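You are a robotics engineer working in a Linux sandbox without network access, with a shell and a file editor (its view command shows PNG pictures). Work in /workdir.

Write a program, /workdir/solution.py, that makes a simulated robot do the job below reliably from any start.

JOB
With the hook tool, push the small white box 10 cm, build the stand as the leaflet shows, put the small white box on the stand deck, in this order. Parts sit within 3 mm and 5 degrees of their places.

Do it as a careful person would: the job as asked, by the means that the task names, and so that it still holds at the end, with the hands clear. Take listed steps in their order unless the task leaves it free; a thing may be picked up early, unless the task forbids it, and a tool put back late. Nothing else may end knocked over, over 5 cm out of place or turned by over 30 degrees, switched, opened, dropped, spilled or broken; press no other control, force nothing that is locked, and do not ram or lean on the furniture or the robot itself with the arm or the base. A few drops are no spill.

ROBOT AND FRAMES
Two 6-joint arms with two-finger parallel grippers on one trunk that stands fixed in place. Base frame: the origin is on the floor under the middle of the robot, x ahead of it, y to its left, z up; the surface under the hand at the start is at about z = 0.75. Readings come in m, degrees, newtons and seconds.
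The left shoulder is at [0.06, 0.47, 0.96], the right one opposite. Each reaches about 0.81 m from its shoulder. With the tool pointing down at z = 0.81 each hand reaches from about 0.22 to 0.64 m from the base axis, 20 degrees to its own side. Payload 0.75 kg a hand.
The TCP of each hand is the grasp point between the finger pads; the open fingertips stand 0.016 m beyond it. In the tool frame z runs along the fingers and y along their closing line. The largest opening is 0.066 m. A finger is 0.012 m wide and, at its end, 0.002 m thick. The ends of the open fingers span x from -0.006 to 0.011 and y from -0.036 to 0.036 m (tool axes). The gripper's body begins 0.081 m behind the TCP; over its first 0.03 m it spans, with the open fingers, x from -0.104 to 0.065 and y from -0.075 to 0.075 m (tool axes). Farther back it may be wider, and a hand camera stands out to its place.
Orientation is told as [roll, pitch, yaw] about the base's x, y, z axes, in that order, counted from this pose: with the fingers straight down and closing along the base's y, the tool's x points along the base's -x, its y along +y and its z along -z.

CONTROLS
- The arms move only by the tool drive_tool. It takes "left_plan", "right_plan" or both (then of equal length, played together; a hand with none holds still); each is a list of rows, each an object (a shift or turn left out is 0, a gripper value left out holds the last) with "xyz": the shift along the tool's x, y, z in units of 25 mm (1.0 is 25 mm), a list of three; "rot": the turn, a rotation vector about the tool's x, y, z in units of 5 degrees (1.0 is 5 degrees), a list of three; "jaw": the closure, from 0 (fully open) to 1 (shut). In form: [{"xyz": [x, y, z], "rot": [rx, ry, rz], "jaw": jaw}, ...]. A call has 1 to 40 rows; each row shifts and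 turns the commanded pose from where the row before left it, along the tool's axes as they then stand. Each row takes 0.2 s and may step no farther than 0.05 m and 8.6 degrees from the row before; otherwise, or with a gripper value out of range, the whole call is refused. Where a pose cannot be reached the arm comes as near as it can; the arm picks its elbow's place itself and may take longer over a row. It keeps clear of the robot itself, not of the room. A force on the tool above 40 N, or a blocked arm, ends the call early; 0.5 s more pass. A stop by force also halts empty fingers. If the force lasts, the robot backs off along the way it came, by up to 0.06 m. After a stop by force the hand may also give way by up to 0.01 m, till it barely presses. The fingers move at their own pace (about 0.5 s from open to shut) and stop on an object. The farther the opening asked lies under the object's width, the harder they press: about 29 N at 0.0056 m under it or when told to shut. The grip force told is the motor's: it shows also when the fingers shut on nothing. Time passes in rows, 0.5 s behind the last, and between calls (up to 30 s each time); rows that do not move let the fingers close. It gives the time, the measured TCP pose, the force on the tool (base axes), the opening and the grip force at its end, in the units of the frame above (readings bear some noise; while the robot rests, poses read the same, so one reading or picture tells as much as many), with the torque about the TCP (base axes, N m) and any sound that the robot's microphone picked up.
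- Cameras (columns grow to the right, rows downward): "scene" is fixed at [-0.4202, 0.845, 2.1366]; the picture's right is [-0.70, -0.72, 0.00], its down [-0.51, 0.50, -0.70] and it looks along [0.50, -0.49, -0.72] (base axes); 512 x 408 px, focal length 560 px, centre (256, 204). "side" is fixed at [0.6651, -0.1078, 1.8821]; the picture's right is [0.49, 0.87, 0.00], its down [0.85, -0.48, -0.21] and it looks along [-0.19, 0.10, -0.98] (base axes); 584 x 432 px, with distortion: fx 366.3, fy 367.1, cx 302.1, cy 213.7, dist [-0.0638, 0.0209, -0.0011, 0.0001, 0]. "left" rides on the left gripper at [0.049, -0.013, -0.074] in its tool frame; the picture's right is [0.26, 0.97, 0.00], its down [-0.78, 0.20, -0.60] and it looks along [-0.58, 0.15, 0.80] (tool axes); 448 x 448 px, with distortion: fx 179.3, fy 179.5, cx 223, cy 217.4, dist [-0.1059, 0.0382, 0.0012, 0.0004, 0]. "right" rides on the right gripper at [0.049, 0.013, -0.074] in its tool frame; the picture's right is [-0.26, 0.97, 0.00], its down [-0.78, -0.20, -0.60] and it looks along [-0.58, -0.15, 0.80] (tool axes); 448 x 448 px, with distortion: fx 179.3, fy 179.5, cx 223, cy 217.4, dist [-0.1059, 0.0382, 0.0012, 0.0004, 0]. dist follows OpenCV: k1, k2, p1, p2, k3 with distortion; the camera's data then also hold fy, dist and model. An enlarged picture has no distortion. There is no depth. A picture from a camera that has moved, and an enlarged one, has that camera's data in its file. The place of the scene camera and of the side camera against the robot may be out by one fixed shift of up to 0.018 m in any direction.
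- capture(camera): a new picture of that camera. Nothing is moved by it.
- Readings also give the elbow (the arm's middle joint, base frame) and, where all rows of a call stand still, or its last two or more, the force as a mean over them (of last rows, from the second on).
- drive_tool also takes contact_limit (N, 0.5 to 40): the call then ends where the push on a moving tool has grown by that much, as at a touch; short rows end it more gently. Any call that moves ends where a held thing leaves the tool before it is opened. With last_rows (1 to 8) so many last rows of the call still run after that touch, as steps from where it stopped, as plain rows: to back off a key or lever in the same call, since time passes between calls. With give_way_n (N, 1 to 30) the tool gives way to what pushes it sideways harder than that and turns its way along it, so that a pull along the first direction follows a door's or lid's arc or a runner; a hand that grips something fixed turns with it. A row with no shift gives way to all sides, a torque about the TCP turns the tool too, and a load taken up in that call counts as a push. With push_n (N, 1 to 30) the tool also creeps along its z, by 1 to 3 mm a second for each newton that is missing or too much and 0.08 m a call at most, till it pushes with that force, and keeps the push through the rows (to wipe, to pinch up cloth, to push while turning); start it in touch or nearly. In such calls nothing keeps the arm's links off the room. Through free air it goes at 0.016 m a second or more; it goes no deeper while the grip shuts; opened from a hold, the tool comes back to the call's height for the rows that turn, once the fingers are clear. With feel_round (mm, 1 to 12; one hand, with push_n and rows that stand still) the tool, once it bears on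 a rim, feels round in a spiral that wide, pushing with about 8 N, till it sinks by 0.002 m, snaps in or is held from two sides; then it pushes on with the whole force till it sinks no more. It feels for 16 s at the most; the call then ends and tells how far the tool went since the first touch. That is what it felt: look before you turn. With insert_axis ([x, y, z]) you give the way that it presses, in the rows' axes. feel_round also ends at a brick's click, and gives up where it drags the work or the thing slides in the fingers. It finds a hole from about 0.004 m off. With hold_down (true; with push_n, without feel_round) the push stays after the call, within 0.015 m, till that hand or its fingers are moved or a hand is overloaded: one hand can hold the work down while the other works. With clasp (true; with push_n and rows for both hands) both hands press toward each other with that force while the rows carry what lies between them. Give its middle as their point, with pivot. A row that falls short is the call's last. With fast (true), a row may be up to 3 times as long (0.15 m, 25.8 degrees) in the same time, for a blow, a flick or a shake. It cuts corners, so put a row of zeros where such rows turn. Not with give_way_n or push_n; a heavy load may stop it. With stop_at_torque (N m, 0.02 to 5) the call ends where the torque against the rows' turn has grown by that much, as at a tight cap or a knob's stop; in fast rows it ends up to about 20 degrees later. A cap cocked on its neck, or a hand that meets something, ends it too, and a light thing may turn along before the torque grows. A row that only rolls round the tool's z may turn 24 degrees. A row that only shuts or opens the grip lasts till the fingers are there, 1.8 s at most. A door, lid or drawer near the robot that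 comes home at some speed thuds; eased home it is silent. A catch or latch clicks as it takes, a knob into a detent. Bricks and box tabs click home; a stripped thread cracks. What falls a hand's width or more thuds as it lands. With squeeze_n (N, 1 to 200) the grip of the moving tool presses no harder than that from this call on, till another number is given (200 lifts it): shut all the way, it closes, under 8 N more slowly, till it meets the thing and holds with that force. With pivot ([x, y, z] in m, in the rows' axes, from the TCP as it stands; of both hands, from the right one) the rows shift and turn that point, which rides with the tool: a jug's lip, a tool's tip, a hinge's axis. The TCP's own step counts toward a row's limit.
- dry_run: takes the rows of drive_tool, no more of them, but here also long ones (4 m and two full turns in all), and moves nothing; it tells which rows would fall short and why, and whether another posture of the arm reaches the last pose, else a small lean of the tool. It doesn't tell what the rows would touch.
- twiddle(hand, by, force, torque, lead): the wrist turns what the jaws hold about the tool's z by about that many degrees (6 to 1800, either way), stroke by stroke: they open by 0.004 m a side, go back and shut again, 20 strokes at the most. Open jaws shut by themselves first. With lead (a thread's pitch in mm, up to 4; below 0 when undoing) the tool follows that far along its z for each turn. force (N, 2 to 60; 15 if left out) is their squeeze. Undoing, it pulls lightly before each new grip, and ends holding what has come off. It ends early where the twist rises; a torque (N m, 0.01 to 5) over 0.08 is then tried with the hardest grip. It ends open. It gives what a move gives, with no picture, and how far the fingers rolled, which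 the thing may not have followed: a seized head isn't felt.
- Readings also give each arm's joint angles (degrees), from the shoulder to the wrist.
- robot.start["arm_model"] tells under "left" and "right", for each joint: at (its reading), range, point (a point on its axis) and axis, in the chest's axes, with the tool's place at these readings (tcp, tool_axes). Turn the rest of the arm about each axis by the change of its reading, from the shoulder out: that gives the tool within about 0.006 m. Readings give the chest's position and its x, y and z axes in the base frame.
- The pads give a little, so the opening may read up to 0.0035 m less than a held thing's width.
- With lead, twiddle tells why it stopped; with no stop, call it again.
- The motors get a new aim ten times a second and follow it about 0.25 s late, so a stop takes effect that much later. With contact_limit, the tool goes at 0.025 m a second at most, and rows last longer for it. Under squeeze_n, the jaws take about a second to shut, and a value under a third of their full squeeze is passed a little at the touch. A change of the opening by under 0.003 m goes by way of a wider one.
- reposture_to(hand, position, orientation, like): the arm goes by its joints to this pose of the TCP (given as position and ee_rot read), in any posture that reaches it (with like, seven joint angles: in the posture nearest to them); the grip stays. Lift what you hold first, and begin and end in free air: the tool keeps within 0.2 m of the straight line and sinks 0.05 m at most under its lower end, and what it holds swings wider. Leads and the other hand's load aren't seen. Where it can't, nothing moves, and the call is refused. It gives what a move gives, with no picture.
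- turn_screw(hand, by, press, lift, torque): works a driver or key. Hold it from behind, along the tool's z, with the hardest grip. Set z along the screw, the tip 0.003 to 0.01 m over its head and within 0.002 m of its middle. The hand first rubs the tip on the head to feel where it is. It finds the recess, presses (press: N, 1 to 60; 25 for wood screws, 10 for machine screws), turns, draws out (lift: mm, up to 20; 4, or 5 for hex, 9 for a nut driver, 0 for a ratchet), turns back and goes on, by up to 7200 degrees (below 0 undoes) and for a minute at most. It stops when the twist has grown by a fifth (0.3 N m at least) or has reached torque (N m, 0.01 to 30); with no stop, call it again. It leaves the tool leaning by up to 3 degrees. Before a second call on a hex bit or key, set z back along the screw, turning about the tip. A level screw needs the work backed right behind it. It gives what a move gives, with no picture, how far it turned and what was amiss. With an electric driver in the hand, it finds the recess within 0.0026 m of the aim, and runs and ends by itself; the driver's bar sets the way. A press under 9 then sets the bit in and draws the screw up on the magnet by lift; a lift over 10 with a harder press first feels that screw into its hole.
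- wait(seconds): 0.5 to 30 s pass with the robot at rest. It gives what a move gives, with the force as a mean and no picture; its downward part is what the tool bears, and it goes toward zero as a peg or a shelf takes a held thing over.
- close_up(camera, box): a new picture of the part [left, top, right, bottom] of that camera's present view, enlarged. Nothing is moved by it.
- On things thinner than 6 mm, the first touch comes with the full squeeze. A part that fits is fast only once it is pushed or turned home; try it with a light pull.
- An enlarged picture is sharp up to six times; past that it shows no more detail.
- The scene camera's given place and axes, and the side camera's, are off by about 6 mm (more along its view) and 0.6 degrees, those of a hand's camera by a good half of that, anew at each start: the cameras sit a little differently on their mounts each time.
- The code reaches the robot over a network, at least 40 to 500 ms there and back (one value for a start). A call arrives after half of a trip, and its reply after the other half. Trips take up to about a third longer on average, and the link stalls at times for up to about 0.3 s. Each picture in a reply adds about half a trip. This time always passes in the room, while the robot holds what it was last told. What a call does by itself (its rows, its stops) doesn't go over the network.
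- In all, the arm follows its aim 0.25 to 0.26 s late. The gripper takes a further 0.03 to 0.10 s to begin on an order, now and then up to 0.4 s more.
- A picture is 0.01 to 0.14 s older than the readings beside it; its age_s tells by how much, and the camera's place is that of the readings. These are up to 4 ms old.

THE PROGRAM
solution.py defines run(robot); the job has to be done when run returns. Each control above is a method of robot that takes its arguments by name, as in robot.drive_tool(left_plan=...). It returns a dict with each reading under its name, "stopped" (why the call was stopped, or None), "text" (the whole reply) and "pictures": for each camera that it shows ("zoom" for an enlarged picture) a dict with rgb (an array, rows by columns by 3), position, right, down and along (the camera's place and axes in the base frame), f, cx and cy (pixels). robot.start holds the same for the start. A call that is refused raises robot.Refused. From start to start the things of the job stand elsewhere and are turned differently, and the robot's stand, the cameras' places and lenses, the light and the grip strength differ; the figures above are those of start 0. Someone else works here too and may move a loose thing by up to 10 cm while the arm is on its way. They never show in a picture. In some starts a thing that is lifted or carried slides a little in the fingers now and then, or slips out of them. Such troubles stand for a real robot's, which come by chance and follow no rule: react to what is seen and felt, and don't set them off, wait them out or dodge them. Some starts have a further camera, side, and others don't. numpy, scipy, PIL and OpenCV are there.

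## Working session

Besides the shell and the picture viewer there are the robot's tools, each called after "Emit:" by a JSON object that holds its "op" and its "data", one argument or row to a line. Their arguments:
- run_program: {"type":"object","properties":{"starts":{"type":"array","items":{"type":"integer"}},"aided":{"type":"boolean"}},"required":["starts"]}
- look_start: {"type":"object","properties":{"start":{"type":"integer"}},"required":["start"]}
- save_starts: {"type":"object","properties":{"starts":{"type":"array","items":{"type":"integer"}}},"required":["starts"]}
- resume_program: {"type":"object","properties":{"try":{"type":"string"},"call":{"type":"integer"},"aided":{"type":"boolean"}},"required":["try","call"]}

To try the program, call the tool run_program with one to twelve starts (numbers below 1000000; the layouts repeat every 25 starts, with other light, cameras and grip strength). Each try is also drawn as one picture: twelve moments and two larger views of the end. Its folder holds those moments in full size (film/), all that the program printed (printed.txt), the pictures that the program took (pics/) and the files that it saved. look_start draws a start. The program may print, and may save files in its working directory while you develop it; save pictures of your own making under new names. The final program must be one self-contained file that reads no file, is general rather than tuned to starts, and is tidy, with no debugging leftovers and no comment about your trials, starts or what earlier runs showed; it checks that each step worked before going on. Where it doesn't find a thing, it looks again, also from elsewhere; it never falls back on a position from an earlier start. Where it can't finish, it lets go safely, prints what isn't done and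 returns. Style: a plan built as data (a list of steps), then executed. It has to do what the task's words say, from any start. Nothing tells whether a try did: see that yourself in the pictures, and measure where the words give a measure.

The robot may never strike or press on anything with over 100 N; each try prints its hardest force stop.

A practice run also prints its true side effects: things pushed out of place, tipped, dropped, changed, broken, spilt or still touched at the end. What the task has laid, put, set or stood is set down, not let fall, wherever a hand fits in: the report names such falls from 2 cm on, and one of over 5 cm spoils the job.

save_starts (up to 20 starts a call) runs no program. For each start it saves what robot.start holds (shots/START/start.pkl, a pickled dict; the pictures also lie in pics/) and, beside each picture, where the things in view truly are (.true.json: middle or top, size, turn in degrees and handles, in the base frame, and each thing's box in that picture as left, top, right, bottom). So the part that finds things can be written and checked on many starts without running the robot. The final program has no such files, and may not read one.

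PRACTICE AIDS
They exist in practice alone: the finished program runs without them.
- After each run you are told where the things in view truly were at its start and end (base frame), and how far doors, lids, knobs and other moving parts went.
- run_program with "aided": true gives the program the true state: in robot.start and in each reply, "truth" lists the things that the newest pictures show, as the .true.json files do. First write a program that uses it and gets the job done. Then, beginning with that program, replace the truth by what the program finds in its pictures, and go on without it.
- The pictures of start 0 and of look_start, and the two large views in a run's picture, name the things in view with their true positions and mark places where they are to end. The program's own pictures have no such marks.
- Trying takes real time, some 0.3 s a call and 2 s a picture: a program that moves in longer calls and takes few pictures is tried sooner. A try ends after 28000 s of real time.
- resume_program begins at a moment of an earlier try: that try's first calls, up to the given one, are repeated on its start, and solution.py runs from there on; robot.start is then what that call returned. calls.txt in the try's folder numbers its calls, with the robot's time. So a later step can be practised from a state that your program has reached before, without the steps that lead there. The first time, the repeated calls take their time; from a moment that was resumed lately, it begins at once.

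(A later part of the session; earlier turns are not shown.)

```bash
cd /workdir && cat src/50_arm.py src/55_things.py
```

```text
# ---------------------------------------------------------------- the arms

UPPER_ARM, FOREARM, HAND = np.array([0.06, 0, 0.3]), 0.3, 0.1998
DOWN = np.diag([-1.0, 1.0, -1.0])
WIDEST = 0.066
JOINT_RANGE = np.array([[-150, -60, 26, -150, 16, -168], [150, 68, 165, 150, 120, 168]]) * DEG
STIFFNESS = np.array([43, 265, 227, 10, 37, 10])
FRICTION = np.array([[-0.12, -0.39, -0.62, -0.2, -0.2, -0.2], [0.12, 0.3, -0.08, 0.2, 0.1, 0.2]]) * DEG
SAG_PER_REACH = np.array([[0, -4.15, 0, 0, 0, 0], [0, -1.18, 0, 0, 0, 0]]) * DEG
FINGER_BALLS = np.array([(x, y, z, radius) for xs, y, z, radius in [
    ((0, 6), 1.5, 14, 2), ((-2, 6), 3.5, 7, 3), ((-4, 7), 5, 0, 4), ((-6, 8), 8, -10, 5.5),
    ((-8, 8), 11, -22, 8), ((-10, 10), 17, -40, 12), ((-12, 4), 24, -62, 17)] for x in xs]) / 1000
BODY_BALLS = np.array([(x, y, -100, 21) for x in (-18, 18) for y in (-56, -28, 0, 28, 56)]
                      + [(x, y, -100, 22) for x in (-84, -55) for y in (-15, 15)]
                      + [(56, -12, -90, 26), (56, 12, -90, 26), (-55, 0, -135, 42), (0, 0, -140, 48)]) / 1000


def attitude(yaw, tilt=0.0, roll=0.0):
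    """Tool axes with the fingers tilted from straight down toward yaw, then rolled sideways."""
    return turn(yaw * Z) @ turn(roll * X) @ turn(-tilt * Y) @ DOWN


def eased(count):
    """Shares of a way, one for each row, that start and end softly."""
    return (1 - np.cos(np.pi * np.arange(1, count + 1) / count)) / 2


class Link:
    """The robot, its latest readings and the sounds of parts going home or coming loose."""

    def __init__(self, robot):
        self.robot, self.readings, self.sounds = robot, dict(robot.start), []

    def call(self, control, **arguments):
        try:
            reply = getattr(self.robot, control)(**arguments)
        except self.robot.Refused as refusal:
            raise Failed(f"{control} was refused: {refusal}") from refusal
        self.readings.update(reply)
        self.sounds += re.findall(r"snap|click|pop", str(reply.get("heard")))
        return reply


class Arm:
    """One arm. True joint angles are those read plus offsets; aim is the pose last commanded."""

    def __init__(self, link, side):
        self.link, self.side = link, side
        self.sign = 1 if side == "left" else -1
        self.shoulder = np.array([0.06, 0.47 * self.sign, 0.96])
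        self.lens = link.robot.start["pictures"][side]
        axes = Rotation.from_matrix(np.array([self.lens[key] for key in ("right", "down", "along")]).T).as_matrix()
        self.nominal_mount = self.mount = inverse(self.reading) @ pose(self.lens["position"], axes)
        self.offsets, self.rising, self.trim = np.zeros(6), np.zeros(6, int), np.zeros(3)
        self.aim = self.reading
        self.load, self.grip, self.hold = None, None, None

    def read(self, name):
        return self.link.readings[f"{self.side}_{name}"]

    @property
    def reading(self):
        return pose(self.read("position"), Rotation.from_euler("xyz", self.read("ee_rot"), True).as_matrix() @ DOWN)

    @property
    def joints(self):
        return self.backward(self.reading) + self.offsets

    @property
    def tool(self):
        return self.forward(self.joints)

    @property
    def opening(self):
        return self.read("grip_width")

    def links(self, joints):
        """The elbow, the wrist and the tool's pose."""
        waist = turn(joints[0] * Z)
        forearm = waist @ turn((joints[1] + joints[2]) * Y)
        elbow = self.shoulder + waist @ turn(joints[1] * Y) @ UPPER_ARM
        wrist = elbow + FOREARM * forearm[:, 2]
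        axes = forearm @ turn(joints[3] * Z) @ turn(joints[4] * Y) @ turn(joints[5] * Z)
        return elbow, wrist, pose(wrist + HAND * axes[:, 2], axes)

    def forward(self, joints):
        return self.links(joints)[2]

    def backward(self, tool):
        """The joint angles for a pose of the tool; beyond reach, those of the outstretched arm."""
        wrist = tool[:3, 3] - HAND * tool[:3, 2] - self.shoulder
        span, upper, crook = length(wrist), length(UPPER_ARM), np.arctan2(UPPER_ARM[0], UPPER_ARM[2])
        lift = np.arccos(np.clip((upper ** 2 + span ** 2 - FOREARM ** 2) / (2 * upper * span), -1, 1))
        bend = np.arccos(np.clip((span ** 2 - upper ** 2 - FOREARM ** 2) / (2 * upper * FOREARM), -1, 1))
        arm = bearing(wrist), np.arccos(wrist[2] / span) - lift - crook, bend + crook
        rest = (turn(arm[0] * Z) @ turn((arm[1] + arm[2]) * Y)).T @ tool[:3, :3]
        return np.r_[arm, bearing(rest[:, 2]), np.arccos(min(rest[2, 2], 1)), np.arctan2(rest[2, 1], -rest[2, 0])]

    def leeway(self, tool):
        """How far the joints stay from the ends of their range at a pose; below zero it is out of reach."""
        read = self.backward(tool) - self.offsets
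        return min((read - JOINT_RANGE[0]).min(), (JOINT_RANGE[1] - read).min())

    def raised(self, joints, height):
        """Joint angles with the arm swung up till the tool is at a height, turned as before if it can be."""
        axes, joints = self.forward(joints)[:3, :3], joints.copy()
        while self.forward(joints)[2, 3] < height and joints[1] > JOINT_RANGE[0, 1]:
            wrist = self.links(joints + np.array([0, -1.5, 0.8, 0, 0, 0]) * DEG)[1]
            joints = np.clip(self.backward(pose(wrist + HAND * axes[:, 2], axes)), *JOINT_RANGE)
        return joints

    def balls(self, joints, opening=None):
        """Centres and radii of balls that cover the hand and the arm."""
        finger = FINGER_BALLS + (0, (self.opening if opening is None else opening) / 2, 0, 0)
        hand = np.vstack([finger, finger * (1, -1, 1, 1), BODY_BALLS])
        elbow, wrist, tool = self.links(joints)
        arm = np.linspace(wrist, elbow, 6)
        return np.vstack([np.c_[place(tool, hand[:, :3]), hand[:, 3]], np.c_[arm, [0.045] * len(arm)]])

    def lag(self, joints):
        """How far each motor has to aim beyond its joint to keep it moving the way that it last went."""
        reach = length((place(self.forward(joints), -HAND / 2 * Z) - self.shoulder)[:2])
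        return (FRICTION + reach * SAG_PER_REACH)[self.rising, range(6)]

    def strain(self, force, point):
        """How far each motor has to aim beyond its joint for the tool to exert a force at a point."""
        joints = self.joints
        local = place(inverse(self.forward(joints)), point)
        levers = np.array([place(self.forward(joints + 1e-6 * d), local) - point for d in np.eye(6)]) / 1e-6
        return levers @ force / STIFFNESS

    def rows(self, path, strain=0.0):
        """The rows that lead the joints along a path; the first takes up the friction."""
        rows, before = [], self.joints
        for index, joints in enumerate(path):
            self.rising = np.where(abs(joints - before) > 0.01 * DEG, joints > before, self.rising)
            for angles in (joints,) if index else (before, joints):
                rows += self.rows_to(shifted(self.forward(angles - self.offsets + self.lag(angles) + strain), self.trim))
            before = joints
        return rows

    def rows_to(self, aim):
        start, way = self.aim, untwist(inverse(self.aim) @ aim)
        count, rows = 1 + int(max(length(way[:3]) / 0.048, length(way[3:]) / (8.4 * DEG))), []
        for index in range(count):
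            goal = between(start, aim, (index + 1) / count)
            step, self.aim = untwist(inverse(self.aim) @ goal), goal
            rows.append({"xyz": (step[:3] / 0.025).tolist(), "rot": (step[3:] / (5 * DEG)).tolist()})
        return rows

    def drive(self, rows, **options):
        for first in range(0, len(rows), 40):
            reply = self.link.call("drive_tool", **{f"{self.side}_plan": rows[first:first + 40]}, **options)
            if reply["stopped"]:
                self.aim = self.reading
                raise Failed(f"the {self.side} arm was stopped: {reply['stopped']}")

    def straight(self, goal, pace, start=None):
        """The path of a straight move with steps of about pace."""
        start = self.tool if start is None else start
        way = untwist(inverse(start) @ goal)
        count = 2 + int(max(length(way[:3]), 0.2 * length(way[3:])) / pace)
        return [self.backward(between(start, goal, share)) for share in eased(count)]

    def glide(self, goal, pace=0.01):
        """Move the tool straight to a pose."""
        path = self.straight(goal, pace)
        if min(self.leeway(self.forward(joints)) for joints in path) < -8 * DEG:
            raise Failed(f"the {self.side} arm can't reach that far")
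        self.drive(self.rows(path) + [{}])

    def nudge(self, goal):
        """Make a small move as an absolute command, which is finer than rows, and let the arm come to rest."""
        self.rows([self.backward(goal)])
        self.anchor()
        self.link.call("wait", seconds=0.5)

    def settle(self, goal, tolerance, points=((0, 0, 0),)):
        """Take out what friction and load have left of the way to a pose, as judged at points of the tool."""
        for attempt in range(7):
            misses = place(goal, points) - place(self.tool, points)
            if attempt and length(misses * (1, 1, 0.5)).max() < tolerance * (0.8 + 0.1 * attempt):
                break
            self.trim = np.clip(self.trim + misses.mean(0) * (0.25, 0.25, 0.5) * (attempt > 0), -0.012, 0.012)
            self.nudge(goal)

    def open_to(self, opening):
        self.drive([{"jaw": float(np.clip(1 - opening / WIDEST, 0, 1))}, {}])

    def shut(self, squeeze):
        self.drive([{"jaw": 1.0}] + [{}] * 4, squeeze_n=squeeze)

    def press(self, goal, force, point):
        """Aim at a pose, and so far beyond it that a point of the tool bears down with a force."""
        self.drive(self.rows([self.backward(goal)], self.strain(-force * Z, point)) + [{}])

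    def anchor(self):
        """Command the present aim anew as an absolute pose, since rows only add to it."""
        angles = Rotation.from_matrix(self.aim[:3, :3] @ DOWN).as_euler("xyz", True)
        self.link.call("reposture_to", hand=self.side, position=self.aim[:3, 3].tolist(), orientation=angles.tolist(),
                       like=list(self.read("joint angles")))

    def picture(self, points):
        """An enlarged picture of the place of some points."""
        tool, lens = self.tool, self.lens
        local = place(inverse(tool @ self.mount), points)
        slopes = (local[:, :2] / np.maximum(local[:, 2:], 0.01)).clip(-1.5, 1.5)
        spread = (slopes ** 2).sum(1, keepdims=True)
        bent = slopes * (1 + lens["dist"][0] * spread + lens["dist"][1] * spread ** 2)
        size = min(lens["rgb"].shape[:2])
        pixels = (bent * lens["f"] + (lens["cx"], lens["cy"])).clip(0, size)
        half = np.clip(np.ptp(pixels, axis=0).max() / 2 + 6, size / 9, size / 2)
        middle = np.clip((pixels.min(0) + pixels.max(0)) / 2, half, size - half)
        box = [int(edge) for edge in np.r_[middle - half, middle + half]]
        shot = self.link.call("close_up", camera=self.side, box=box)["pictures"]["zoom"]
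        return Picture(shot, tool @ self.mount, [(finger_blinds(self.opening), tool)])


# ---------------------------------------------------------------- things and how they are gripped

RESTING = (0.01, 0.01, 0.0005, 0.003, 0.003, 0.1)
STANDING = (0.01, 0.01, 0.003, 0.04, 0.04, 0.1)
LOOSE = (0.015, 0.015, 0.015, 0.08, 0.08, 0.1)
ROUND = 24
PAD = np.array([0.003, 0, 0.008])


@dataclass(eq=False)
class Grip:
    """The tool's pose in a thing's frame, the opening on the way there and when holding, and a sideways entry."""
    tool: np.ndarray
    opening: float
    width: float
    cost: float = 0.0
    entry: float = 0.0


def pinch(point, axes, *more):
    return Grip(pose(point - axes @ PAD, axes), *more)


def rod_grips(height, width):
    """Steep grips suit a rod that stands, flat ones a rod that lies and has to be stood up."""
    return [pinch(height * Z, attitude(0, tilt * DEG), 0.036, width, abs(tilt - 24) / 100)
            for tilt in (25, 10, -10, 40, 55, -55)]


def edge_grip(side, tilt, x, z, cost):
    """The box is wider than the fingertips open, but one of its top edges fits in farther up the fingers."""
    axes = attitude(0, tilt * DEG)
    return Grip(pose(BOX_SIDE * (side * X / 2 + Z) - axes @ (x, 0, z), axes), WIDEST, 0.058, cost, -0.022 * side)


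BOX_GRIPS = [edge_grip(-1, 0, -0.0105, -0.04, 0), edge_grip(-1, -12, -0.005, -0.03, 0.05),
             edge_grip(1, 25, 0.004, -0.025, 0.2)]
DECK_GRIPS = [pinch(HANDLE - 0.011 * Z, attitude(yaw * DEG, tilt * DEG, roll * DEG), 0.032, 0.009,
                    abs(tilt) / 200 + abs(roll) / 40)
              for yaw in (0, 180) for tilt in (-30, -15, 0, 15, 30) for roll in (-7, 0, 7)]
SOCKET_GRIPS = [pinch(np.r_[socket, SOCKET_TOP - 0.004], attitude(yaw * DEG, tilt * DEG), 0.045, 0.021, tilt / 200)
                for socket in SOCKETS for yaw in range(0, 360, 20) for tilt in (10, 25, 40)]
HOOK_GRIPS = [pinch(0.155 * X - (0.007 - abs(roll) * 0.00023) * axes[:, 2], axes, 0.06 - abs(roll) * 0.00034, 0.037,
                    abs(roll) / 120 + abs(tilt) / 200)
              for yaw in (0, 180) for tilt in (-15, 0, 15) for roll in (-35, -24, -12, 0, 12, 24, 35)
              for axes in [attitude(yaw * DEG, tilt * DEG, roll * DEG)]]


@dataclass(eq=False)
class Thing:
    """A thing: where the search for it begins, its symmetry, how it may rest and, once seen, where it is."""
    name: str
    shape: list
    near: tuple
    fold: int
    doubt: tuple = RESTING
    grips: list = ()
    lift: float = 0.0
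    squeeze: float = 200
    colour: str = None
    support: "Thing" = None
    local: np.ndarray = None

    @property
    def pose(self):
        return self.local if self.support is None else self.support.pose @ self.local

    @pose.setter
    def pose(self, frame):
        self.local = frame if self.support is None else inverse(self.support.pose) @ frame

    def rest_on(self, support):
        frame, self.support = self.pose, support
        self.pose = frame

    @property
    def centre(self):
        points = balls_of(*self.shape)[:, :3]
        return (points.min(0) + points.max(0)) / 2

    @property
    def radius(self):
        return length(balls_of(*self.shape)[:, :3] - self.centre).max()

    @property
    def middle(self):
        return np.r_[self.near, TABLE] if self.local is None else place(self.pose, self.centre)

    @property
    def slant(self):
        """How far from straight above it is seen best."""
        return (42 if self.fold == ROUND else 25) * DEG

    @property
    def spins(self):
        return [spin(2 * np.pi * index / self.fold) for index in range(self.fold)]

    @property
    def stances(self):
        """The poses in which it can rest, each with the order of its symmetry about the vertical."""
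        if self.fold == ROUND:
            return [(pose(self.lift * Z), np.inf), (pose(0.011 * Z, turn(90 * DEG * Y)), 1)]
        return [(pose(self.lift * Z), self.fold)]

    def seen(self, guess, picture, bodies, **options):
        """Fit it near a guess; the quality counts only where enough of it shows, in the right colour."""
        found = refit(self.shape, guess, self.doubt, picture, pose(place(guess, self.centre)), bodies, **options)
        found.quality *= min(1, found.shown / 0.4)
        if self.colour:
            low = place(found.pose, np.outer(np.linspace(0.002, 0.012, 6), Z))
            face = low + 0.007 * unit(np.cross(found.pose[:3, 2], np.cross(picture.eye - low, found.pose[:3, 2])))
            logs = np.median(np.log(picture.colours(picture.pixels(face)) + 12), 0)
            hues = {name: logs @ hue for name, hue in HUES.items()}
            found.quality *= max(hues, key=hues.get) == self.colour and hues[self.colour] > 0.12
        return found
```

```bash
cd /workdir && cat src/60_bench.py src/65_calibrate.py
```

```text
# ---------------------------------------------------------------- the bench: free ways and looks

SURE = 0.62
FIELD = np.array([(0.14, -0.55), (0.95, 0.55)])
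SPOTS = [np.array([x, y, TABLE]) for x in (0.27, 0.5, 0.73) for y in (-0.5, -0.25, 0, 0.25, 0.5)]


class Bench:
    """The two arms and all that is known of the things on the table."""

    def __init__(self, robot):
        self.link = Link(robot)
        self.arms = self.left, self.right = Arm(self.link, "left"), Arm(self.link, "right")
        self.base = Thing("base", BASE, (0.45, 0.04), 2)
        self.box = Thing("box", BOX, (0.66, 0.3), 4, RESTING, BOX_GRIPS, squeeze=11)
        self.hook = Thing("hook", HOOK, (0.7, 0.28), 1, (0.01, 0.01, 0.002, 0.015, 0.015, 0.1), HOOK_GRIPS, 0.021)
        self.deck = Thing("deck", DECK, (0.48, -0.3), 1, LOOSE, DECK_GRIPS, 0.01)
        self.legs = [Thing("leg", LEG, (0.4, 0.4), ROUND, STANDING, rod_grips(0.047, 0.0166), 0.005) for _ in SOCKETS]
        self.posts = {colour: Thing(f"{colour} post", post_shape(colour), (0.32, -0.24), ROUND, STANDING,
                                    rod_grips(body - 0.004, 0.0148), 0.002, colour=colour)
                      for colour, body in POST_BODIES.items()}
        self.trays = [Thing("tray", LEG_TRAY, (0.38, 0.38), 2), Thing("tray", TRAY, (0.38, -0.38), 2)]
        self.leaflet = Thing("leaflet", LEAFLET, (0.72, -0.24), 1)
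        self.things = [self.base, self.trays[0], *self.legs, self.box, self.hook,
                       self.leaflet, self.deck, self.trays[1], *self.posts.values()]

    def other(self, arm):
        return self.right if arm is self.left else self.left

    def holder(self, thing):
        return next((arm for arm in self.arms if arm.load is thing), None)

    def bodies(self, arm, apart=()):
        """What is in the way of an arm and of its camera."""
        other = self.other(arm)
        bodies = [(thing.shape, other.tool @ other.hold if thing is other.load else thing.pose) for thing in self.things
                  if thing.local is not None and thing is not arm.load and thing not in apart]
        return bodies + [([Balls(other.balls(other.joints))], pose(9 * Z * (other in apart)))]

    def gaps(self, arm, path, apart=(), opening=None, floor=TABLE):
        """The gaps from an arm and its load to each body and to the table, at each set of joint angles."""
        balls = [arm.balls(joints, opening) for joints in path]
        if arm.load and arm.load not in apart:
            balls = [np.vstack([own, cover(arm.load.shape, arm.forward(joints) @ arm.hold)])
                     for own, joints in zip(balls, path)]
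        balls = np.array(balls)
        return np.c_[gaps_to(balls, self.bodies(arm, apart)), (balls[..., 2] - balls[..., 3]).min(1) - floor]

    def room(self, thing, frames, apart=()):
        """The gap from a thing to the nearest other thing or to the border of the field, at each of some poses."""
        bodies = [(other.shape, other.pose) for other in self.things if other not in (thing, *apart)]
        balls = np.array([cover(thing.shape, frame) for frame in frames])
        border = np.minimum(balls[..., :2] - FIELD[0], FIELD[1] - balls[..., :2]).min((1, 2))
        return np.minimum(gaps_to(balls, bodies).min(1), border)

    def go(self, arm, tool):
        """Take the tool to a pose by the joints, as high over the things as it takes to clear them."""
        ends, ways = (arm.joints, arm.backward(tool)), []
        for height in (0, 0.87, 0.92, 0.97, 1.03, 1.12):
            corners = np.array([ends[0], *(arm.raised(joints, height) for joints in ends), ends[1]])
            marks = np.r_[0, np.cumsum(length(np.diff(corners, axis=0) * (1, 1, 0.8, 0.5, 0.5, 0.5)) + 1e-9)]
            shares = marks[-1] * eased(2 + int(marks[-1] / (2.8 * DEG if arm.load else 4.2 * DEG)))
            path = np.array([np.interp(shares, marks, column) for column in corners.T]).T
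            gaps = self.gaps(arm, path).min(1)
            spare = (gaps - np.minimum(0.03, 0.7 * min(gaps[0], gaps[-1]) + 0.1 * np.minimum(shares, marks[-1] - shares))).min()
            ways.append((spare, gaps.min(), path))
            if spare > 0:
                break
        _, gap, path = max(ways, key=lambda way: way[0])
        if gap < min(0.003, gaps[0] - 0.001):
            raise Failed(f"the {arm.side} arm has no free way")
        arm.trim = np.zeros(3)
        arm.drive(arm.rows(path) + [{}] * 3)

    def park(self, arm):
        rest = pose((0.3, 0.46 * arm.sign, 1.04), attitude(0, 10 * DEG))
        if not arm.load and length(arm.tool[:3, 3] - rest[:3, 3]) > 0.06:
            self.go(arm, rest)

    def viewpoints(self, arm, point, reach):
        """Joint angles at which the camera faces a point from a distance, with room round the hand."""
        tools = []
        for yaw, tilt, roll in itertools.product(range(-90, 91, 30), range(-15, 61, 15), (-25, 0, 25)):
            axes = attitude(bearing(point - arm.shoulder) + yaw * DEG, tilt * DEG, roll * DEG)
            sight = arm.mount[:3, 3] + reach * unit(np.array([-0.15, 0.1 * arm.sign, 1]))
            tools.append(pose(point - axes @ sight, axes))
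        unknown = any(thing.local is None for thing in self.things)
        views = [arm.backward(tool) for tool in tools if arm.leeway(tool) > 4 * DEG]
        gaps = self.gaps(arm, views, floor=TABLE + 0.09 * unknown).min(1) if views else []
        return [view for view, gap in zip(views, gaps) if gap > 0.025]

    def face(self, arm, points, reach, slant, apart, used):
        """Bring a camera to where it sees most of some points, from about a distance and a slant.

        It shuns the directions of the eyes in used, and adds its own.
        """
        middle, bodies = points.mean(0), self.bodies(arm, apart)
        points = points[::1 + len(points) // 40]
        views = []
        for farther in (0, 0.06, 0.12, 0.2, 0.3, 0.4):
            if len(views) < 25:
                views += self.viewpoints(arm, middle, reach + farther)
        if not views:
            raise Failed(f"the {arm.side} camera can't get a view")
        tools = [arm.forward(view) for view in views]
        eyes = np.array([place(tool, arm.mount[:3, 3]) for tool in tools])
        costs = (abs(np.arccos(unit(eyes - middle)[:, 2]) - slant) + 2 * length(eyes - middle)
                 + 0.12 * length(views - arm.joints)
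                 + sum(0.6 * (unit(eyes - middle) @ unit(eye - middle) > np.cos(25 * DEG)) for eye in used))
        blinds = finger_blinds(arm.opening)
        index = min(np.argsort(costs)[:25],
                    key=lambda k: costs[k] + 2.5 * hidden(points, eyes[k], bodies + [(blinds, tools[k])]).mean())
        if length(views[index] - arm.joints) > 3 * DEG:
            self.go(arm, tools[index])
        used.append(eyes[index])

    def sight(self, arm, thing, guess=None):
        """Fit a thing in an enlarged picture from where the arm stands; tells whether it is there."""
        guess = thing.pose if guess is None else guess
        picture = arm.picture(surround(thing.shape, guess, 0.015))
        held = [(arm.load.shape, arm.tool @ arm.hold)] if arm.load else []
        found = thing.seen(guess, picture, self.bodies(arm, [thing]) + held)
        if found.quality >= SURE:
            thing.pose = found.pose
        return found.quality >= SURE

    def looker(self, point):
        """The free arm that is nearer to a point; the other one makes way."""
        arm = min(self.arms, key=lambda arm: length(point - arm.shoulder) + 0.3 * length(point - arm.tool[:3, 3])
                  + bool(arm.load))
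        self.park(self.other(arm))
        return arm

    def view(self, thing, guess, used):
        """Go and see whether a thing is about at a pose."""
        arm = self.looker(place(guess, thing.centre))
        self.face(arm, cover(thing.shape, guess)[:, :3], 0.16 + thing.radius, thing.slant, [thing], used)
        return self.sight(arm, thing, guess)

    def seek(self, thing, spot, used):
        """Go and search round a spot; returns the poses at which a thing seems to be."""
        arm, span = self.looker(spot), 0.15
        ring = spot + span * np.array([heading(angle * DEG) for angle in range(0, 360, 30)])
        self.face(arm, np.vstack([ring, (ring + spot) / 2]), 0.3 + thing.radius / 2, thing.slant, self.things, used)
        picture = arm.picture(np.vstack([ring + (ring - spot) * 4 * thing.radius, ring + thing.radius * Z]))
        bodies, poses = self.bodies(arm, [thing]), []
        twins = [body for body in bodies if body[0] is thing.shape]
        for stance in thing.stances:
            fits = [thing.seen(guess, picture, bodies, tries=1)
                    for guess in guesses(thing.shape, [stance], picture, spot, span, 8)
                    if all(distance(place(guess, thing.centre), *twin) > 0.005 for twin in twins)]
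            fits.sort(key=lambda found: -found.quality)
            poses += [found.pose for found in fits[:1] if found.quality > (0.42 if thing.colour else 0.55)]
        return poses

    def look(self, thing):
        """Bring a thing's pose up to date: look where it was, then round there, then all over the table."""
        used = []
        if thing.local is not None and any(self.view(thing, thing.pose, used) for _ in range(2)):
            return
        last, used = np.r_[thing.middle[:2], TABLE], []
        for spot in ([last] + sorted(SPOTS, key=lambda spot: length(spot - last))[:9]) * 2:
            if any(self.view(thing, guess, used[-1:]) for guess in self.seek(thing, spot, used)):
                return
        raise Failed(f"the {thing.name} is nowhere to be seen")


# ---------------------------------------------------------------- calibration

def adjust(bench, sightings):
    """Fit joint offsets, camera mounts and the base's place to sightings of the base; returns the misfit."""
    doubt = np.r_[0.05, 0.05, 0.2, np.tile([0.02, 0.01, 0.01] + [0.05] * 3 + [0.003] * 3 + [0.006] * 3, 2)]
    start = flat(*bench.base.pose[:2, 3], bearing(bench.base.pose[:, 0]))

    def residuals(x):
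        x = x * doubt
        bench.base.pose = start @ flat(*x[:3], z=0)
        for arm, own in zip(bench.arms, x[3:].reshape(2, 12)):
            arm.offsets, arm.mount = own[:6], arm.nominal_mount @ twist(own[6:])
        misses = [untwist(inverse(bench.base.pose) @ arm.forward(read + arm.offsets) @ arm.mount @ seen)
                  / (length(seen[:3, 3]) / 0.22) ** 2 for arm, read, seen in sightings]
        return (np.array(misses) / ([0.0003] * 3 + [0.002] * 3)).ravel(), 1.0

    x = solve(residuals, np.zeros(len(doubt)), (1e4, 1e4, 30, 8, 5))
    return np.sqrt(np.mean(residuals(x)[0] ** 2))


def sight_base(bench, arm, middle):
    """Fit the base in a new picture of an arm that may be some degrees out."""
    base = bench.base
    picture = arm.picture(middle + np.c_[SQUARE, [0] * 4] * (0.2 if base.pose is None else 0.11))
    found = Fit(None) if base.pose is None else refit(BASE, base.pose, LOOSE, picture, base.pose)
    if found.quality < 0.8:
        fits = [refit(BASE, guess, LOOSE, picture, guess) for guess in guesses(BASE, base.stances, picture, middle, 0.14, 3)]
        found = max(fits + [found], key=lambda found: found.quality)
    if found.quality < 0.7 or found.shown < 0.5:
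        return None
    if base.pose is not None and found.pose[:3, 0] @ base.pose[:3, 0] < 0:
        found.pose = found.pose @ spin(np.pi)
    return picture, found.pose


def calibrate(bench):
    """Show the base to both cameras from many postures, and learn how far the readings are out."""
    base, sightings = bench.base, []
    base.pose = None
    spots = [np.array([x, y, TABLE]) for x in (0.45, 0.3, 0.6) for y in (0.04, -0.2, 0.28)]
    for arm in (bench.right, bench.left):
        bench.park(bench.other(arm))
        visited, count = [], 0
        while count < 7:
            if len(visited) > 18:
                raise Failed(f"the {arm.side} camera doesn't find the base")
            middle = spots[len(visited) % len(spots)] if base.pose is None else base.middle
            views = bench.viewpoints(arm, middle, 0.25 if count else 0.34)
            if count:
                view = max(views, key=lambda view: length((view - visited) * (3, 2, 2, 1, 1.5, 0.8)).min())
            else:
                view = min(views, key=lambda view: arm.forward(view)[2, 2] + 0.03 * length(view - arm.joints)
                           + sum(length(view - other) < 0.5 for other in visited))
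            bench.go(arm, arm.forward(view))
            visited.append(view)
            seen = sight_base(bench, arm, middle)
            if seen:
                picture, base.pose = seen
                sightings.append((arm, arm.joints - arm.offsets, inverse(picture.camera) @ base.pose))
                misfit = adjust(bench, sightings)
                count += 1
    if misfit > 2.5:
        raise Failed("the views of the base don't agree")
```

```bash
cd /workdir && cat src/70_handle.py src/80_job.py src/90_run.py
```

```text
# ---------------------------------------------------------------- taking and putting

IN_HAND = (0.006, 0.0006, 0.006, 0.1, 0.2, 0.03)
PECKS = 0.0012 * np.array([(0, 0, 0), (0, 0, 0), X, -X, Y, -Y, X + Y, -X - Y, X - Y, Y - X])


def approach(tool, grip):
    """The poses by which the open hand comes to a grip: above it, beside it and on it."""
    beside = tool @ pose(grip.entry * X)
    return beside @ pose(-0.045 * Z), beside, tool


def merits(bench, arm, paths, apart, opening):
    """How well an arm can pass through each of some equally long lists of poses; -inf where it can't."""
    leeways = np.array([min(map(arm.leeway, path)) for path in paths])
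    result, open_ways = np.full(len(paths), -np.inf), np.flatnonzero(leeways > 0)
    if len(open_ways):
        joints = np.array([[arm.backward(tool) for tool in paths[index]] for index in open_ways])
        gaps = bench.gaps(arm, joints.reshape(-1, 6), [*apart, bench.other(arm)], opening)
        gaps = gaps.reshape(*joints.shape[:2], -1).min(1)
        merit = (0.25 * np.log(np.minimum(leeways[open_ways] / (25 * DEG), 1)) - 40 * np.maximum(0.012 - gaps, 0).sum(1)
                 - abs(joints[:, -1]) @ (0, 0, 0, 0.1, 0, 0.04))
        result[open_ways] = np.where(gaps.min(1) > -0.001, merit, -np.inf)
    return result


def ways(bench, thing, frames):
    """For each arm and grip that can hold a thing at one of some poses: the merit and the best tool pose."""
    found = {}
    for arm, grip in itertools.product(bench.arms, thing.grips):
        tools = [frame @ turning @ grip.tool for frame in frames for turning in thing.spins]
        merit = merits(bench, arm, [approach(tool, grip) for tool in tools], [thing, arm.load], grip.opening) - grip.cost / 2
        if merit.max() > -np.inf:
            found[arm, grip] = merit.max(), tools[merit.argmax()]
    return found


def places(bench, thing, near):
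    """Poses at which a thing lies free, tilted as at the pose near; those that move it least come first."""
    middle, steps = place(near, thing.centre), np.arange(-10, 11) ** 2 * np.sign(np.arange(-10, 11)) * 0.002
    steps = steps + np.arange(-10, 11) * 0.015
    moves = sorted(itertools.product(steps, steps, np.arange(-180, 180, 12) * DEG),
                   key=lambda move: length(move * np.array([1, 1, thing.radius / 2])))
    for first in range(0, len(moves), 100):
        frames = [shifted(turned(near, yaw * Z, middle), (x, y, 0)) for x, y, yaw in moves[first:first + 100]]
        yield from itertools.compress(frames, bench.room(thing, frames) > 0.012)


def check_hold(bench, arm):
    """See how the load sits in the fingers."""
    thing = arm.load
    if abs(arm.opening - arm.grip.width) > 0.006:
        raise Failed(f"the {thing.name} isn't between the fingers")
    guess = arm.tool @ arm.hold
    picture = arm.picture(surround(thing.shape, guess, 0.012))
    found = refit(thing.shape, guess, IN_HAND, picture, arm.tool @ pose(PAD), bench.bodies(arm))
    if found.quality > 0.5:
        arm.hold = inverse(arm.tool) @ found.pose
    thing.pose = arm.tool @ arm.hold
    return found.quality > 0.5


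def take(bench, arm, thing, grip, tool):
    """Shut a hand on a thing, after a last look at it from close by."""
    hold = inverse(tool) @ thing.pose
    bench.park(bench.other(arm))
    arm.open_to(WIDEST)
    bench.go(arm, approach(tool, grip)[0])
    if not bench.sight(arm, thing):
        raise Failed(f"the {thing.name} isn't where it was")
    _, beside, tool = approach(thing.pose @ inverse(hold), grip)
    arm.open_to(grip.opening)
    arm.glide(beside @ pose(-0.004 * Z), 0.006)
    arm.settle(beside, 0.001)
    if grip.entry:
        arm.nudge(tool)
    arm.load, arm.grip, arm.hold = thing, grip, shifted(hold, place(inverse(arm.tool), tool[:3, 3]) * (1, 0, 1))
    thing.rest_on(None)
    arm.shut(thing.squeeze)
    if abs(arm.opening - grip.width) > 0.006:
        raise Failed(f"the fingers have missed the {thing.name}")


def lift(bench, arm):
    """Draw the load straight up out of its place."""
    arm.glide(shifted(arm.tool, 0.03 * Z), 0.004)
    check_hold(bench, arm)


def release(arm):
    """Open the fingers and take them away from the load."""
    thing, grip = arm.load, arm.grip
    thing.pose, arm.load = arm.tool @ arm.hold, None
    above, beside, _ = approach(arm.tool, grip)
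    arm.open_to(grip.opening)
    if grip.entry:
        arm.glide(beside, 0.004)
    arm.glide(above, 0.006)
    arm.open_to(WIDEST)


def fetch(bench, thing, goals):
    """Take up a thing so that it can be brought to one of some poses, if need be after setting it down elsewhere."""
    if bench.holder(thing):
        return bench.holder(thing)
    bench.look(thing)
    picks, puts = ways(bench, thing, [thing.pose]), ways(bench, thing, goals)
    if not picks or not puts:
        raise Failed(f"no hand can reach the {thing.name}" + (" at its place" if picks else ""))
    if not picks.keys() & puts.keys():
        stops = itertools.islice(places(bench, thing, thing.pose), 0, None, 7)
        stop = next((stop for stop in itertools.islice(stops, 300) for keys in [ways(bench, thing, [stop]).keys()]
                     if keys & picks.keys() and keys & puts.keys()), None)
        if stop is None:
            raise Failed(f"no grip takes the {thing.name} to its place")
        lay(bench, fetch(bench, thing, [stop]), [stop])
        return fetch(bench, thing, goals)
    arm, grip = max(picks.keys() & puts.keys(), key=lambda key: picks[key][0] + puts[key][0])
    take(bench, arm, thing, grip, picks[arm, grip][1])
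    lift(bench, arm)
    return arm


def best_goal(bench, arm, goals):
    """The one of some poses, or of their turns that look alike, to which an arm brings its load best."""
    frames = [goal @ turning for goal in goals for turning in arm.load.spins]
    paths = [approach(frame @ inverse(arm.hold), arm.grip) for frame in frames]
    merit = merits(bench, arm, paths, [arm.load], arm.grip.opening)
    if merit.max() == -np.inf:
        raise Failed(f"the {arm.load.name} can't be brought to its place as it is held")
    return frames[merit.argmax()]


def lay(bench, arm, goals):
    """Set the load down at one of some poses."""
    goal = best_goal(bench, arm, goals)
    bench.park(bench.other(arm))
    bench.go(arm, shifted(goal, 0.025 * Z) @ inverse(arm.hold))
    check_hold(bench, arm)
    tool = goal @ inverse(arm.hold)
    arm.glide(shifted(tool, 0.006 * Z), 0.004)
    arm.settle(shifted(tool, 0.004 * Z), 0.001)
    arm.glide(shifted(tool, -0.002 * Z), 0.002)
    release(arm)


def seat(bench, thing, support, homes, depth, forces):
    """Put a part on at one of its homes on a support, where it sinks by a depth, and press it till it clicks."""
    arm = fetch(bench, thing, [support.pose @ home for home in homes])
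    home = inverse(support.pose) @ best_goal(bench, arm, [support.pose @ home for home in homes])

    def tool(height, offset=0.0):
        return shifted(support.pose @ home, height * Z + offset) @ inverse(arm.hold)

    bench.park(bench.other(arm))
    bench.go(arm, tool(depth + 0.03))
    for offset in PECKS:
        arm.glide(tool(depth + 0.007), 0.005)
        arm.nudge(tool(depth + 0.005))
        check_hold(bench, arm)
        bench.sight(arm, support)
        feet = place(arm.hold, np.c_[SOCKETS, [0] * 4] * (thing.fold == 1))
        arm.settle(tool(depth + 0.002, offset), 0.0005, feet)
        arm.glide(tool(depth - 0.006, offset), 0.002)
        print(thing.name, "peck", (place(inverse(support.pose @ home), (arm.tool @ arm.hold)[:3, 3])) * 1e3)
        if (arm.tool - tool(depth - 0.003))[2, 3] < 0:
            break
    else:
        arm.glide(tool(depth + 0.03))
        raise Failed(f"the {thing.name} doesn't go on")
    bench.link.sounds.clear()
    arm.glide(tool(0), 0.002)
    for force in forces:
        if not bench.link.sounds:
            arm.press(tool(0), force, (support.pose @ home)[:3, 3])
            print(force, (place(inverse(support.pose @ home), (arm.tool @ arm.hold)[:3, 3])) * 1e3)
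    arm.press(arm.tool, 2, (support.pose @ home)[:3, 3])
    release(arm)
    thing.support, thing.local = support, home


# ---------------------------------------------------------------- the steps of the job

PUSH = 0.103
CONTACTS = [flat(0, 0.135, yaw * DEG, 0) for yaw in (0, 180)] + [flat(0.385, 0, yaw * DEG, 0) for yaw in (90, -90)]


def survey(bench):
    for thing in bench.things:
        if thing.local is None:
            bench.look(thing)
    bench.hook_home = bench.hook.pose


def strokes(bench, origin):
    """Ways to push the box till it is PUSH from origin: a merit and the hook's poses above, before, midway and after."""
    box, hook, found = bench.box, bench.hook, []
    middle = box.pose[:3, 3]
    gone = middle - origin
    for skew in np.arange(0, 360, 15) * DEG:
        yaw = bearing(box.pose[:, 0]) + skew
        way, corner = heading(yaw), abs(np.sin(2 * skew))
        left = np.sqrt(max(0, (gone @ way) ** 2 - gone @ gone + PUSH ** 2)) - gone @ way
        track = [flat(*(middle + share * left * way)[:2], yaw) for share in (0.3, 0.6, 1)]
        gap = bench.room(box, track, [hook]).min() - 0.015 * corner
        if gap < 0.003:
            continue
        with absent(bench, hook):
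            grips = max((merit for merit, _ in ways(bench, box, track[-1:]).values()), default=-np.inf)
        merit = grips - 0.5 * corner + 20 * min(gap, 0.02) - 10 * left
        for contact, lean, slope, height in itertools.product(CONTACTS, range(-24, 25, 8), (-12, 0, 12), (0.03, 0.04)):
            tilted = pose(axes=turn(slope * DEG * X) @ turn(lean * DEG * Y)) @ inverse(contact)
            touch = flat(*(middle - (BOX_SIDE / 2 + PIPE) * way)[:2], yaw, TABLE + height) @ tilted
            balls = cover(HOOK, touch)
            if merit > -np.inf and (balls[:, 2] - balls[:, 3]).min() > TABLE + 0.004:
                back = -(0.018 + 0.014 * corner) * way
                found.append((merit - (abs(lean) + 2 * abs(slope)) / 150 - 10 * height,
                              [shifted(touch, shift) for shift in (back + 0.07 * Z, back, left / 2 * way, left * way)]))
    return found


@contextlib.contextmanager
def absent(bench, thing):
    """Plan as if a thing weren't there."""
    frame, thing.pose = thing.pose, pose(9 * Z)
    yield
    thing.pose = frame


def best_stroke(bench, origin, holds):
    """The best of the ways to push, and the best of some holds for it; a hold has an arm, a pose and a merit."""
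    options = strokes(bench, origin)
    frames = [frame for _, stroke in options for frame in stroke]
    room = bench.room(bench.hook, frames, [bench.box]).reshape(-1, 4).min(1) if options else []
    options = [(merit + 30 * min(gap, 0.02), stroke) for (merit, stroke), gap in zip(options, room) if gap > 0.004]
    best = (-np.inf, None, None)
    for key, (arm, hold, ease) in holds.items():
        paths = [[frame @ inverse(hold) for frame in stroke] for _, stroke in options]
        reach = merits(bench, arm, paths, [bench.hook, bench.box], 2 * PIPE)
        best = max([best] + [(ease + own + merit, key, stroke) for own, (merit, stroke) in zip(reach, options)],
                   key=lambda option: option[0])
    if best[1] is None:
        raise Failed("there is no free way to push the box")
    return best[1:]


def push_box(bench):
    box, hook = bench.box, bench.hook
    if not bench.holder(hook):
        bench.look(hook)
        picks = ways(bench, hook, [hook.pose])
        holds = {(arm, grip): (arm, inverse(grip.tool), merit) for (arm, grip), (merit, _) in picks.items()}
        (arm, grip), _ = best_stroke(bench, box.pose[:3, 3], holds)
        take(bench, arm, hook, grip, picks[arm, grip][1])
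        lift(bench, arm)
    arm = bench.holder(hook)
    bench.look(box)
    origin = box.pose[:3, 3]
    for _ in range(4):
        _, stroke = best_stroke(bench, origin, {arm: (arm, arm.hold, 0)})
        bench.park(bench.other(arm))
        bench.go(arm, stroke[0] @ inverse(arm.hold))
        check_hold(bench, arm)
        above, before, _, after = (frame @ inverse(arm.hold) for frame in stroke)
        arm.glide(above)
        arm.glide(shifted(before, 0.01 * Z))
        arm.settle(before, 0.002)
        arm.glide(after, 0.004)
        arm.settle(after, 0.002)
        back = between(after, before, 0.015 / length((after - before)[:3, 3]))
        arm.glide(back)
        arm.glide(shifted(back, 0.07 * Z))
        bench.look(box)
        print("pushed", length(box.pose[:3, 3] - origin))
        if length(box.pose[:3, 3] - origin) > PUSH - 0.003:
            return
    raise Failed("the box doesn't go far enough")


def lay_hook(bench):
    """Lay the hook down as near to its home as it leaves the box free to be gripped."""
    hook, box = bench.hook, bench.box
    arm = bench.holder(hook)
    with absent(bench, hook):
        free = max(merit for merit, _ in ways(bench, box, [box.pose]).values())
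    for frame in places(bench, hook, bench.hook_home):
        hook.pose = frame
        if (merits(bench, arm, [approach(frame @ inverse(arm.hold), arm.grip)], [hook], arm.grip.opening) > -np.inf
                and any(merit > free - 0.15 for merit, _ in ways(bench, box, [box.pose]).values())):
            return lay(bench, arm, [frame])
    raise Failed("there is no room for the hook")


def return_hook(bench):
    hook, home = bench.hook, bench.hook_home
    for _ in range(2):
        if length(hook.middle - place(home, hook.centre)) < 0.03 and length(turn_vector(inverse(home) @ hook.pose)) < 10 * DEG:
            return
        lay(bench, fetch(bench, hook, [home]), [home])
        bench.look(hook)
    raise Failed("the hook isn't back at its place")


def farness(bench, point):
    return max(length((point - arm.shoulder)[:2]) for arm in bench.arms)


def draw_base(bench):
    """Draw the base by its leading socket to a free place that both hands reach."""
    base = bench.base
    for _ in range(4):
        bench.look(base)
        middle = base.pose[:3, 3]
        if farness(bench, middle) < 0.57:
            return
        options = []
        for x, y in itertools.product(np.arange(0.22, 0.4, 0.02), np.arange(-0.08, 0.081, 0.02)):
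            shift = np.array([x, y, TABLE]) - middle
            track = [shifted(base.pose, share * shift) @ spin(share * yaw * DEG)
                     for share in np.linspace(0.2, 1, 5) for yaw in (-35, 0, 35)]
            if farness(bench, middle + shift) < 0.55:
                options.append((12 * min(bench.room(base, track).min(), 0.03) - 0.1 * length(shift)
                                - 4 * max(farness(bench, middle + shift), 0.53), shift))
        shift = max(options, key=lambda option: option[0])[1]
        options = []
        for arm in bench.arms:
            tools = [base.pose @ grip.tool for grip in SOCKET_GRIPS]
            paths = [(*approach(tool, grip), shifted(tool, shift)) for tool, grip in zip(tools, SOCKET_GRIPS)]
            options += [(merit - grip.cost + 10 * (tool[:3, 3] - middle) @ unit(shift), arm, grip, tool)
                        for merit, grip, tool in zip(merits(bench, arm, paths, [base], 0.045), SOCKET_GRIPS, tools)]
        merit, arm, grip, tool = max(options, key=lambda option: option[0])
        if merit == -np.inf:
            raise Failed("no hand can reach the base")
        take(bench, arm, base, grip, tool)
        arm.glide(shifted(arm.tool, shift - 0.002 * Z), 0.007)
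        release(arm)
    raise Failed("the base doesn't come within reach")


def fit_leg(bench, index):
    base = bench.base
    taken = [leg.local[:2, 3] for leg in bench.legs if leg.support]
    homes = [pose((*socket, SOCKET_TOP - SPIGOT)) for socket in SOCKETS if all(length(at - socket) > 0.01 for at in taken)]
    home = max(homes, key=lambda home: length((base.pose @ home)[:3, 3] - bench.left.shoulder))
    seat(bench, bench.legs[index], base, [home], SPIGOT, (4, 8, 12, 18))


def fit_deck(bench):
    homes = [flat(0, 0, yaw, SOCKET_TOP - SPIGOT + SHOULDER) for yaw in (0, np.pi)]
    seat(bench, bench.deck, bench.base, homes, LEG_TOP - SHOULDER, (2,))
    bench.look(bench.deck)


def fit_post(bench, colour):
    seat(bench, bench.posts[colour], bench.deck, [pose((*PINS[colour], DECK_TOP))], PIN_TOP - DECK_TOP, (2, 4, 6, 8, 11))


def put_box(bench):
    goals = [bench.deck.pose @ pose((0, -0.004, DECK_TOP))]
    lay(bench, fetch(bench, bench.box, goals), goals)


def clear_hands(bench):
    for arm in bench.arms:
        bench.park(arm)


# ---------------------------------------------------------------- the plan

PLAN = [
    ("clear the hands", clear_hands),
    ("calibrate the arms", calibrate),
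    ("find the things", survey),
    ("push the box with the hook", push_box),
    ("lay the hook down", lay_hook),
    ("draw the base within reach", draw_base),
    *[(f"press leg {index + 1} into the base", fit_leg, index) for index in range(len(SOCKETS))],
    ("put the deck on the legs", fit_deck),
    *[(f"press the {colour} post on its pin", fit_post, colour) for colour in PINS],
    ("put the box on the deck", put_box),
    ("put the hook back", return_hook),
    ("clear the hands", clear_hands),
]


def recover(bench):
    """After a failure, open the hands that have lost their load and raise them."""
    for arm in bench.arms:
        with contextlib.suppress(Failed):
            if arm.load and abs(arm.opening - arm.grip.width) > 0.006:
                release(arm)


def attempt(bench, words, action, *arguments):
    for _ in range(3):
        try:
            action(bench, *arguments)
            return True
        except Failed as trouble:
            print(f"Trying to {words}: {trouble}.")
            recover(bench)
    return False


def run(robot):
    bench = Bench(robot)
    for index, step in enumerate(PLAN):
        if not attempt(bench, *step):
            print("Not done:", "; ".join(words for words, *_ in PLAN[index:]))
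            return
    print("Done.")
```

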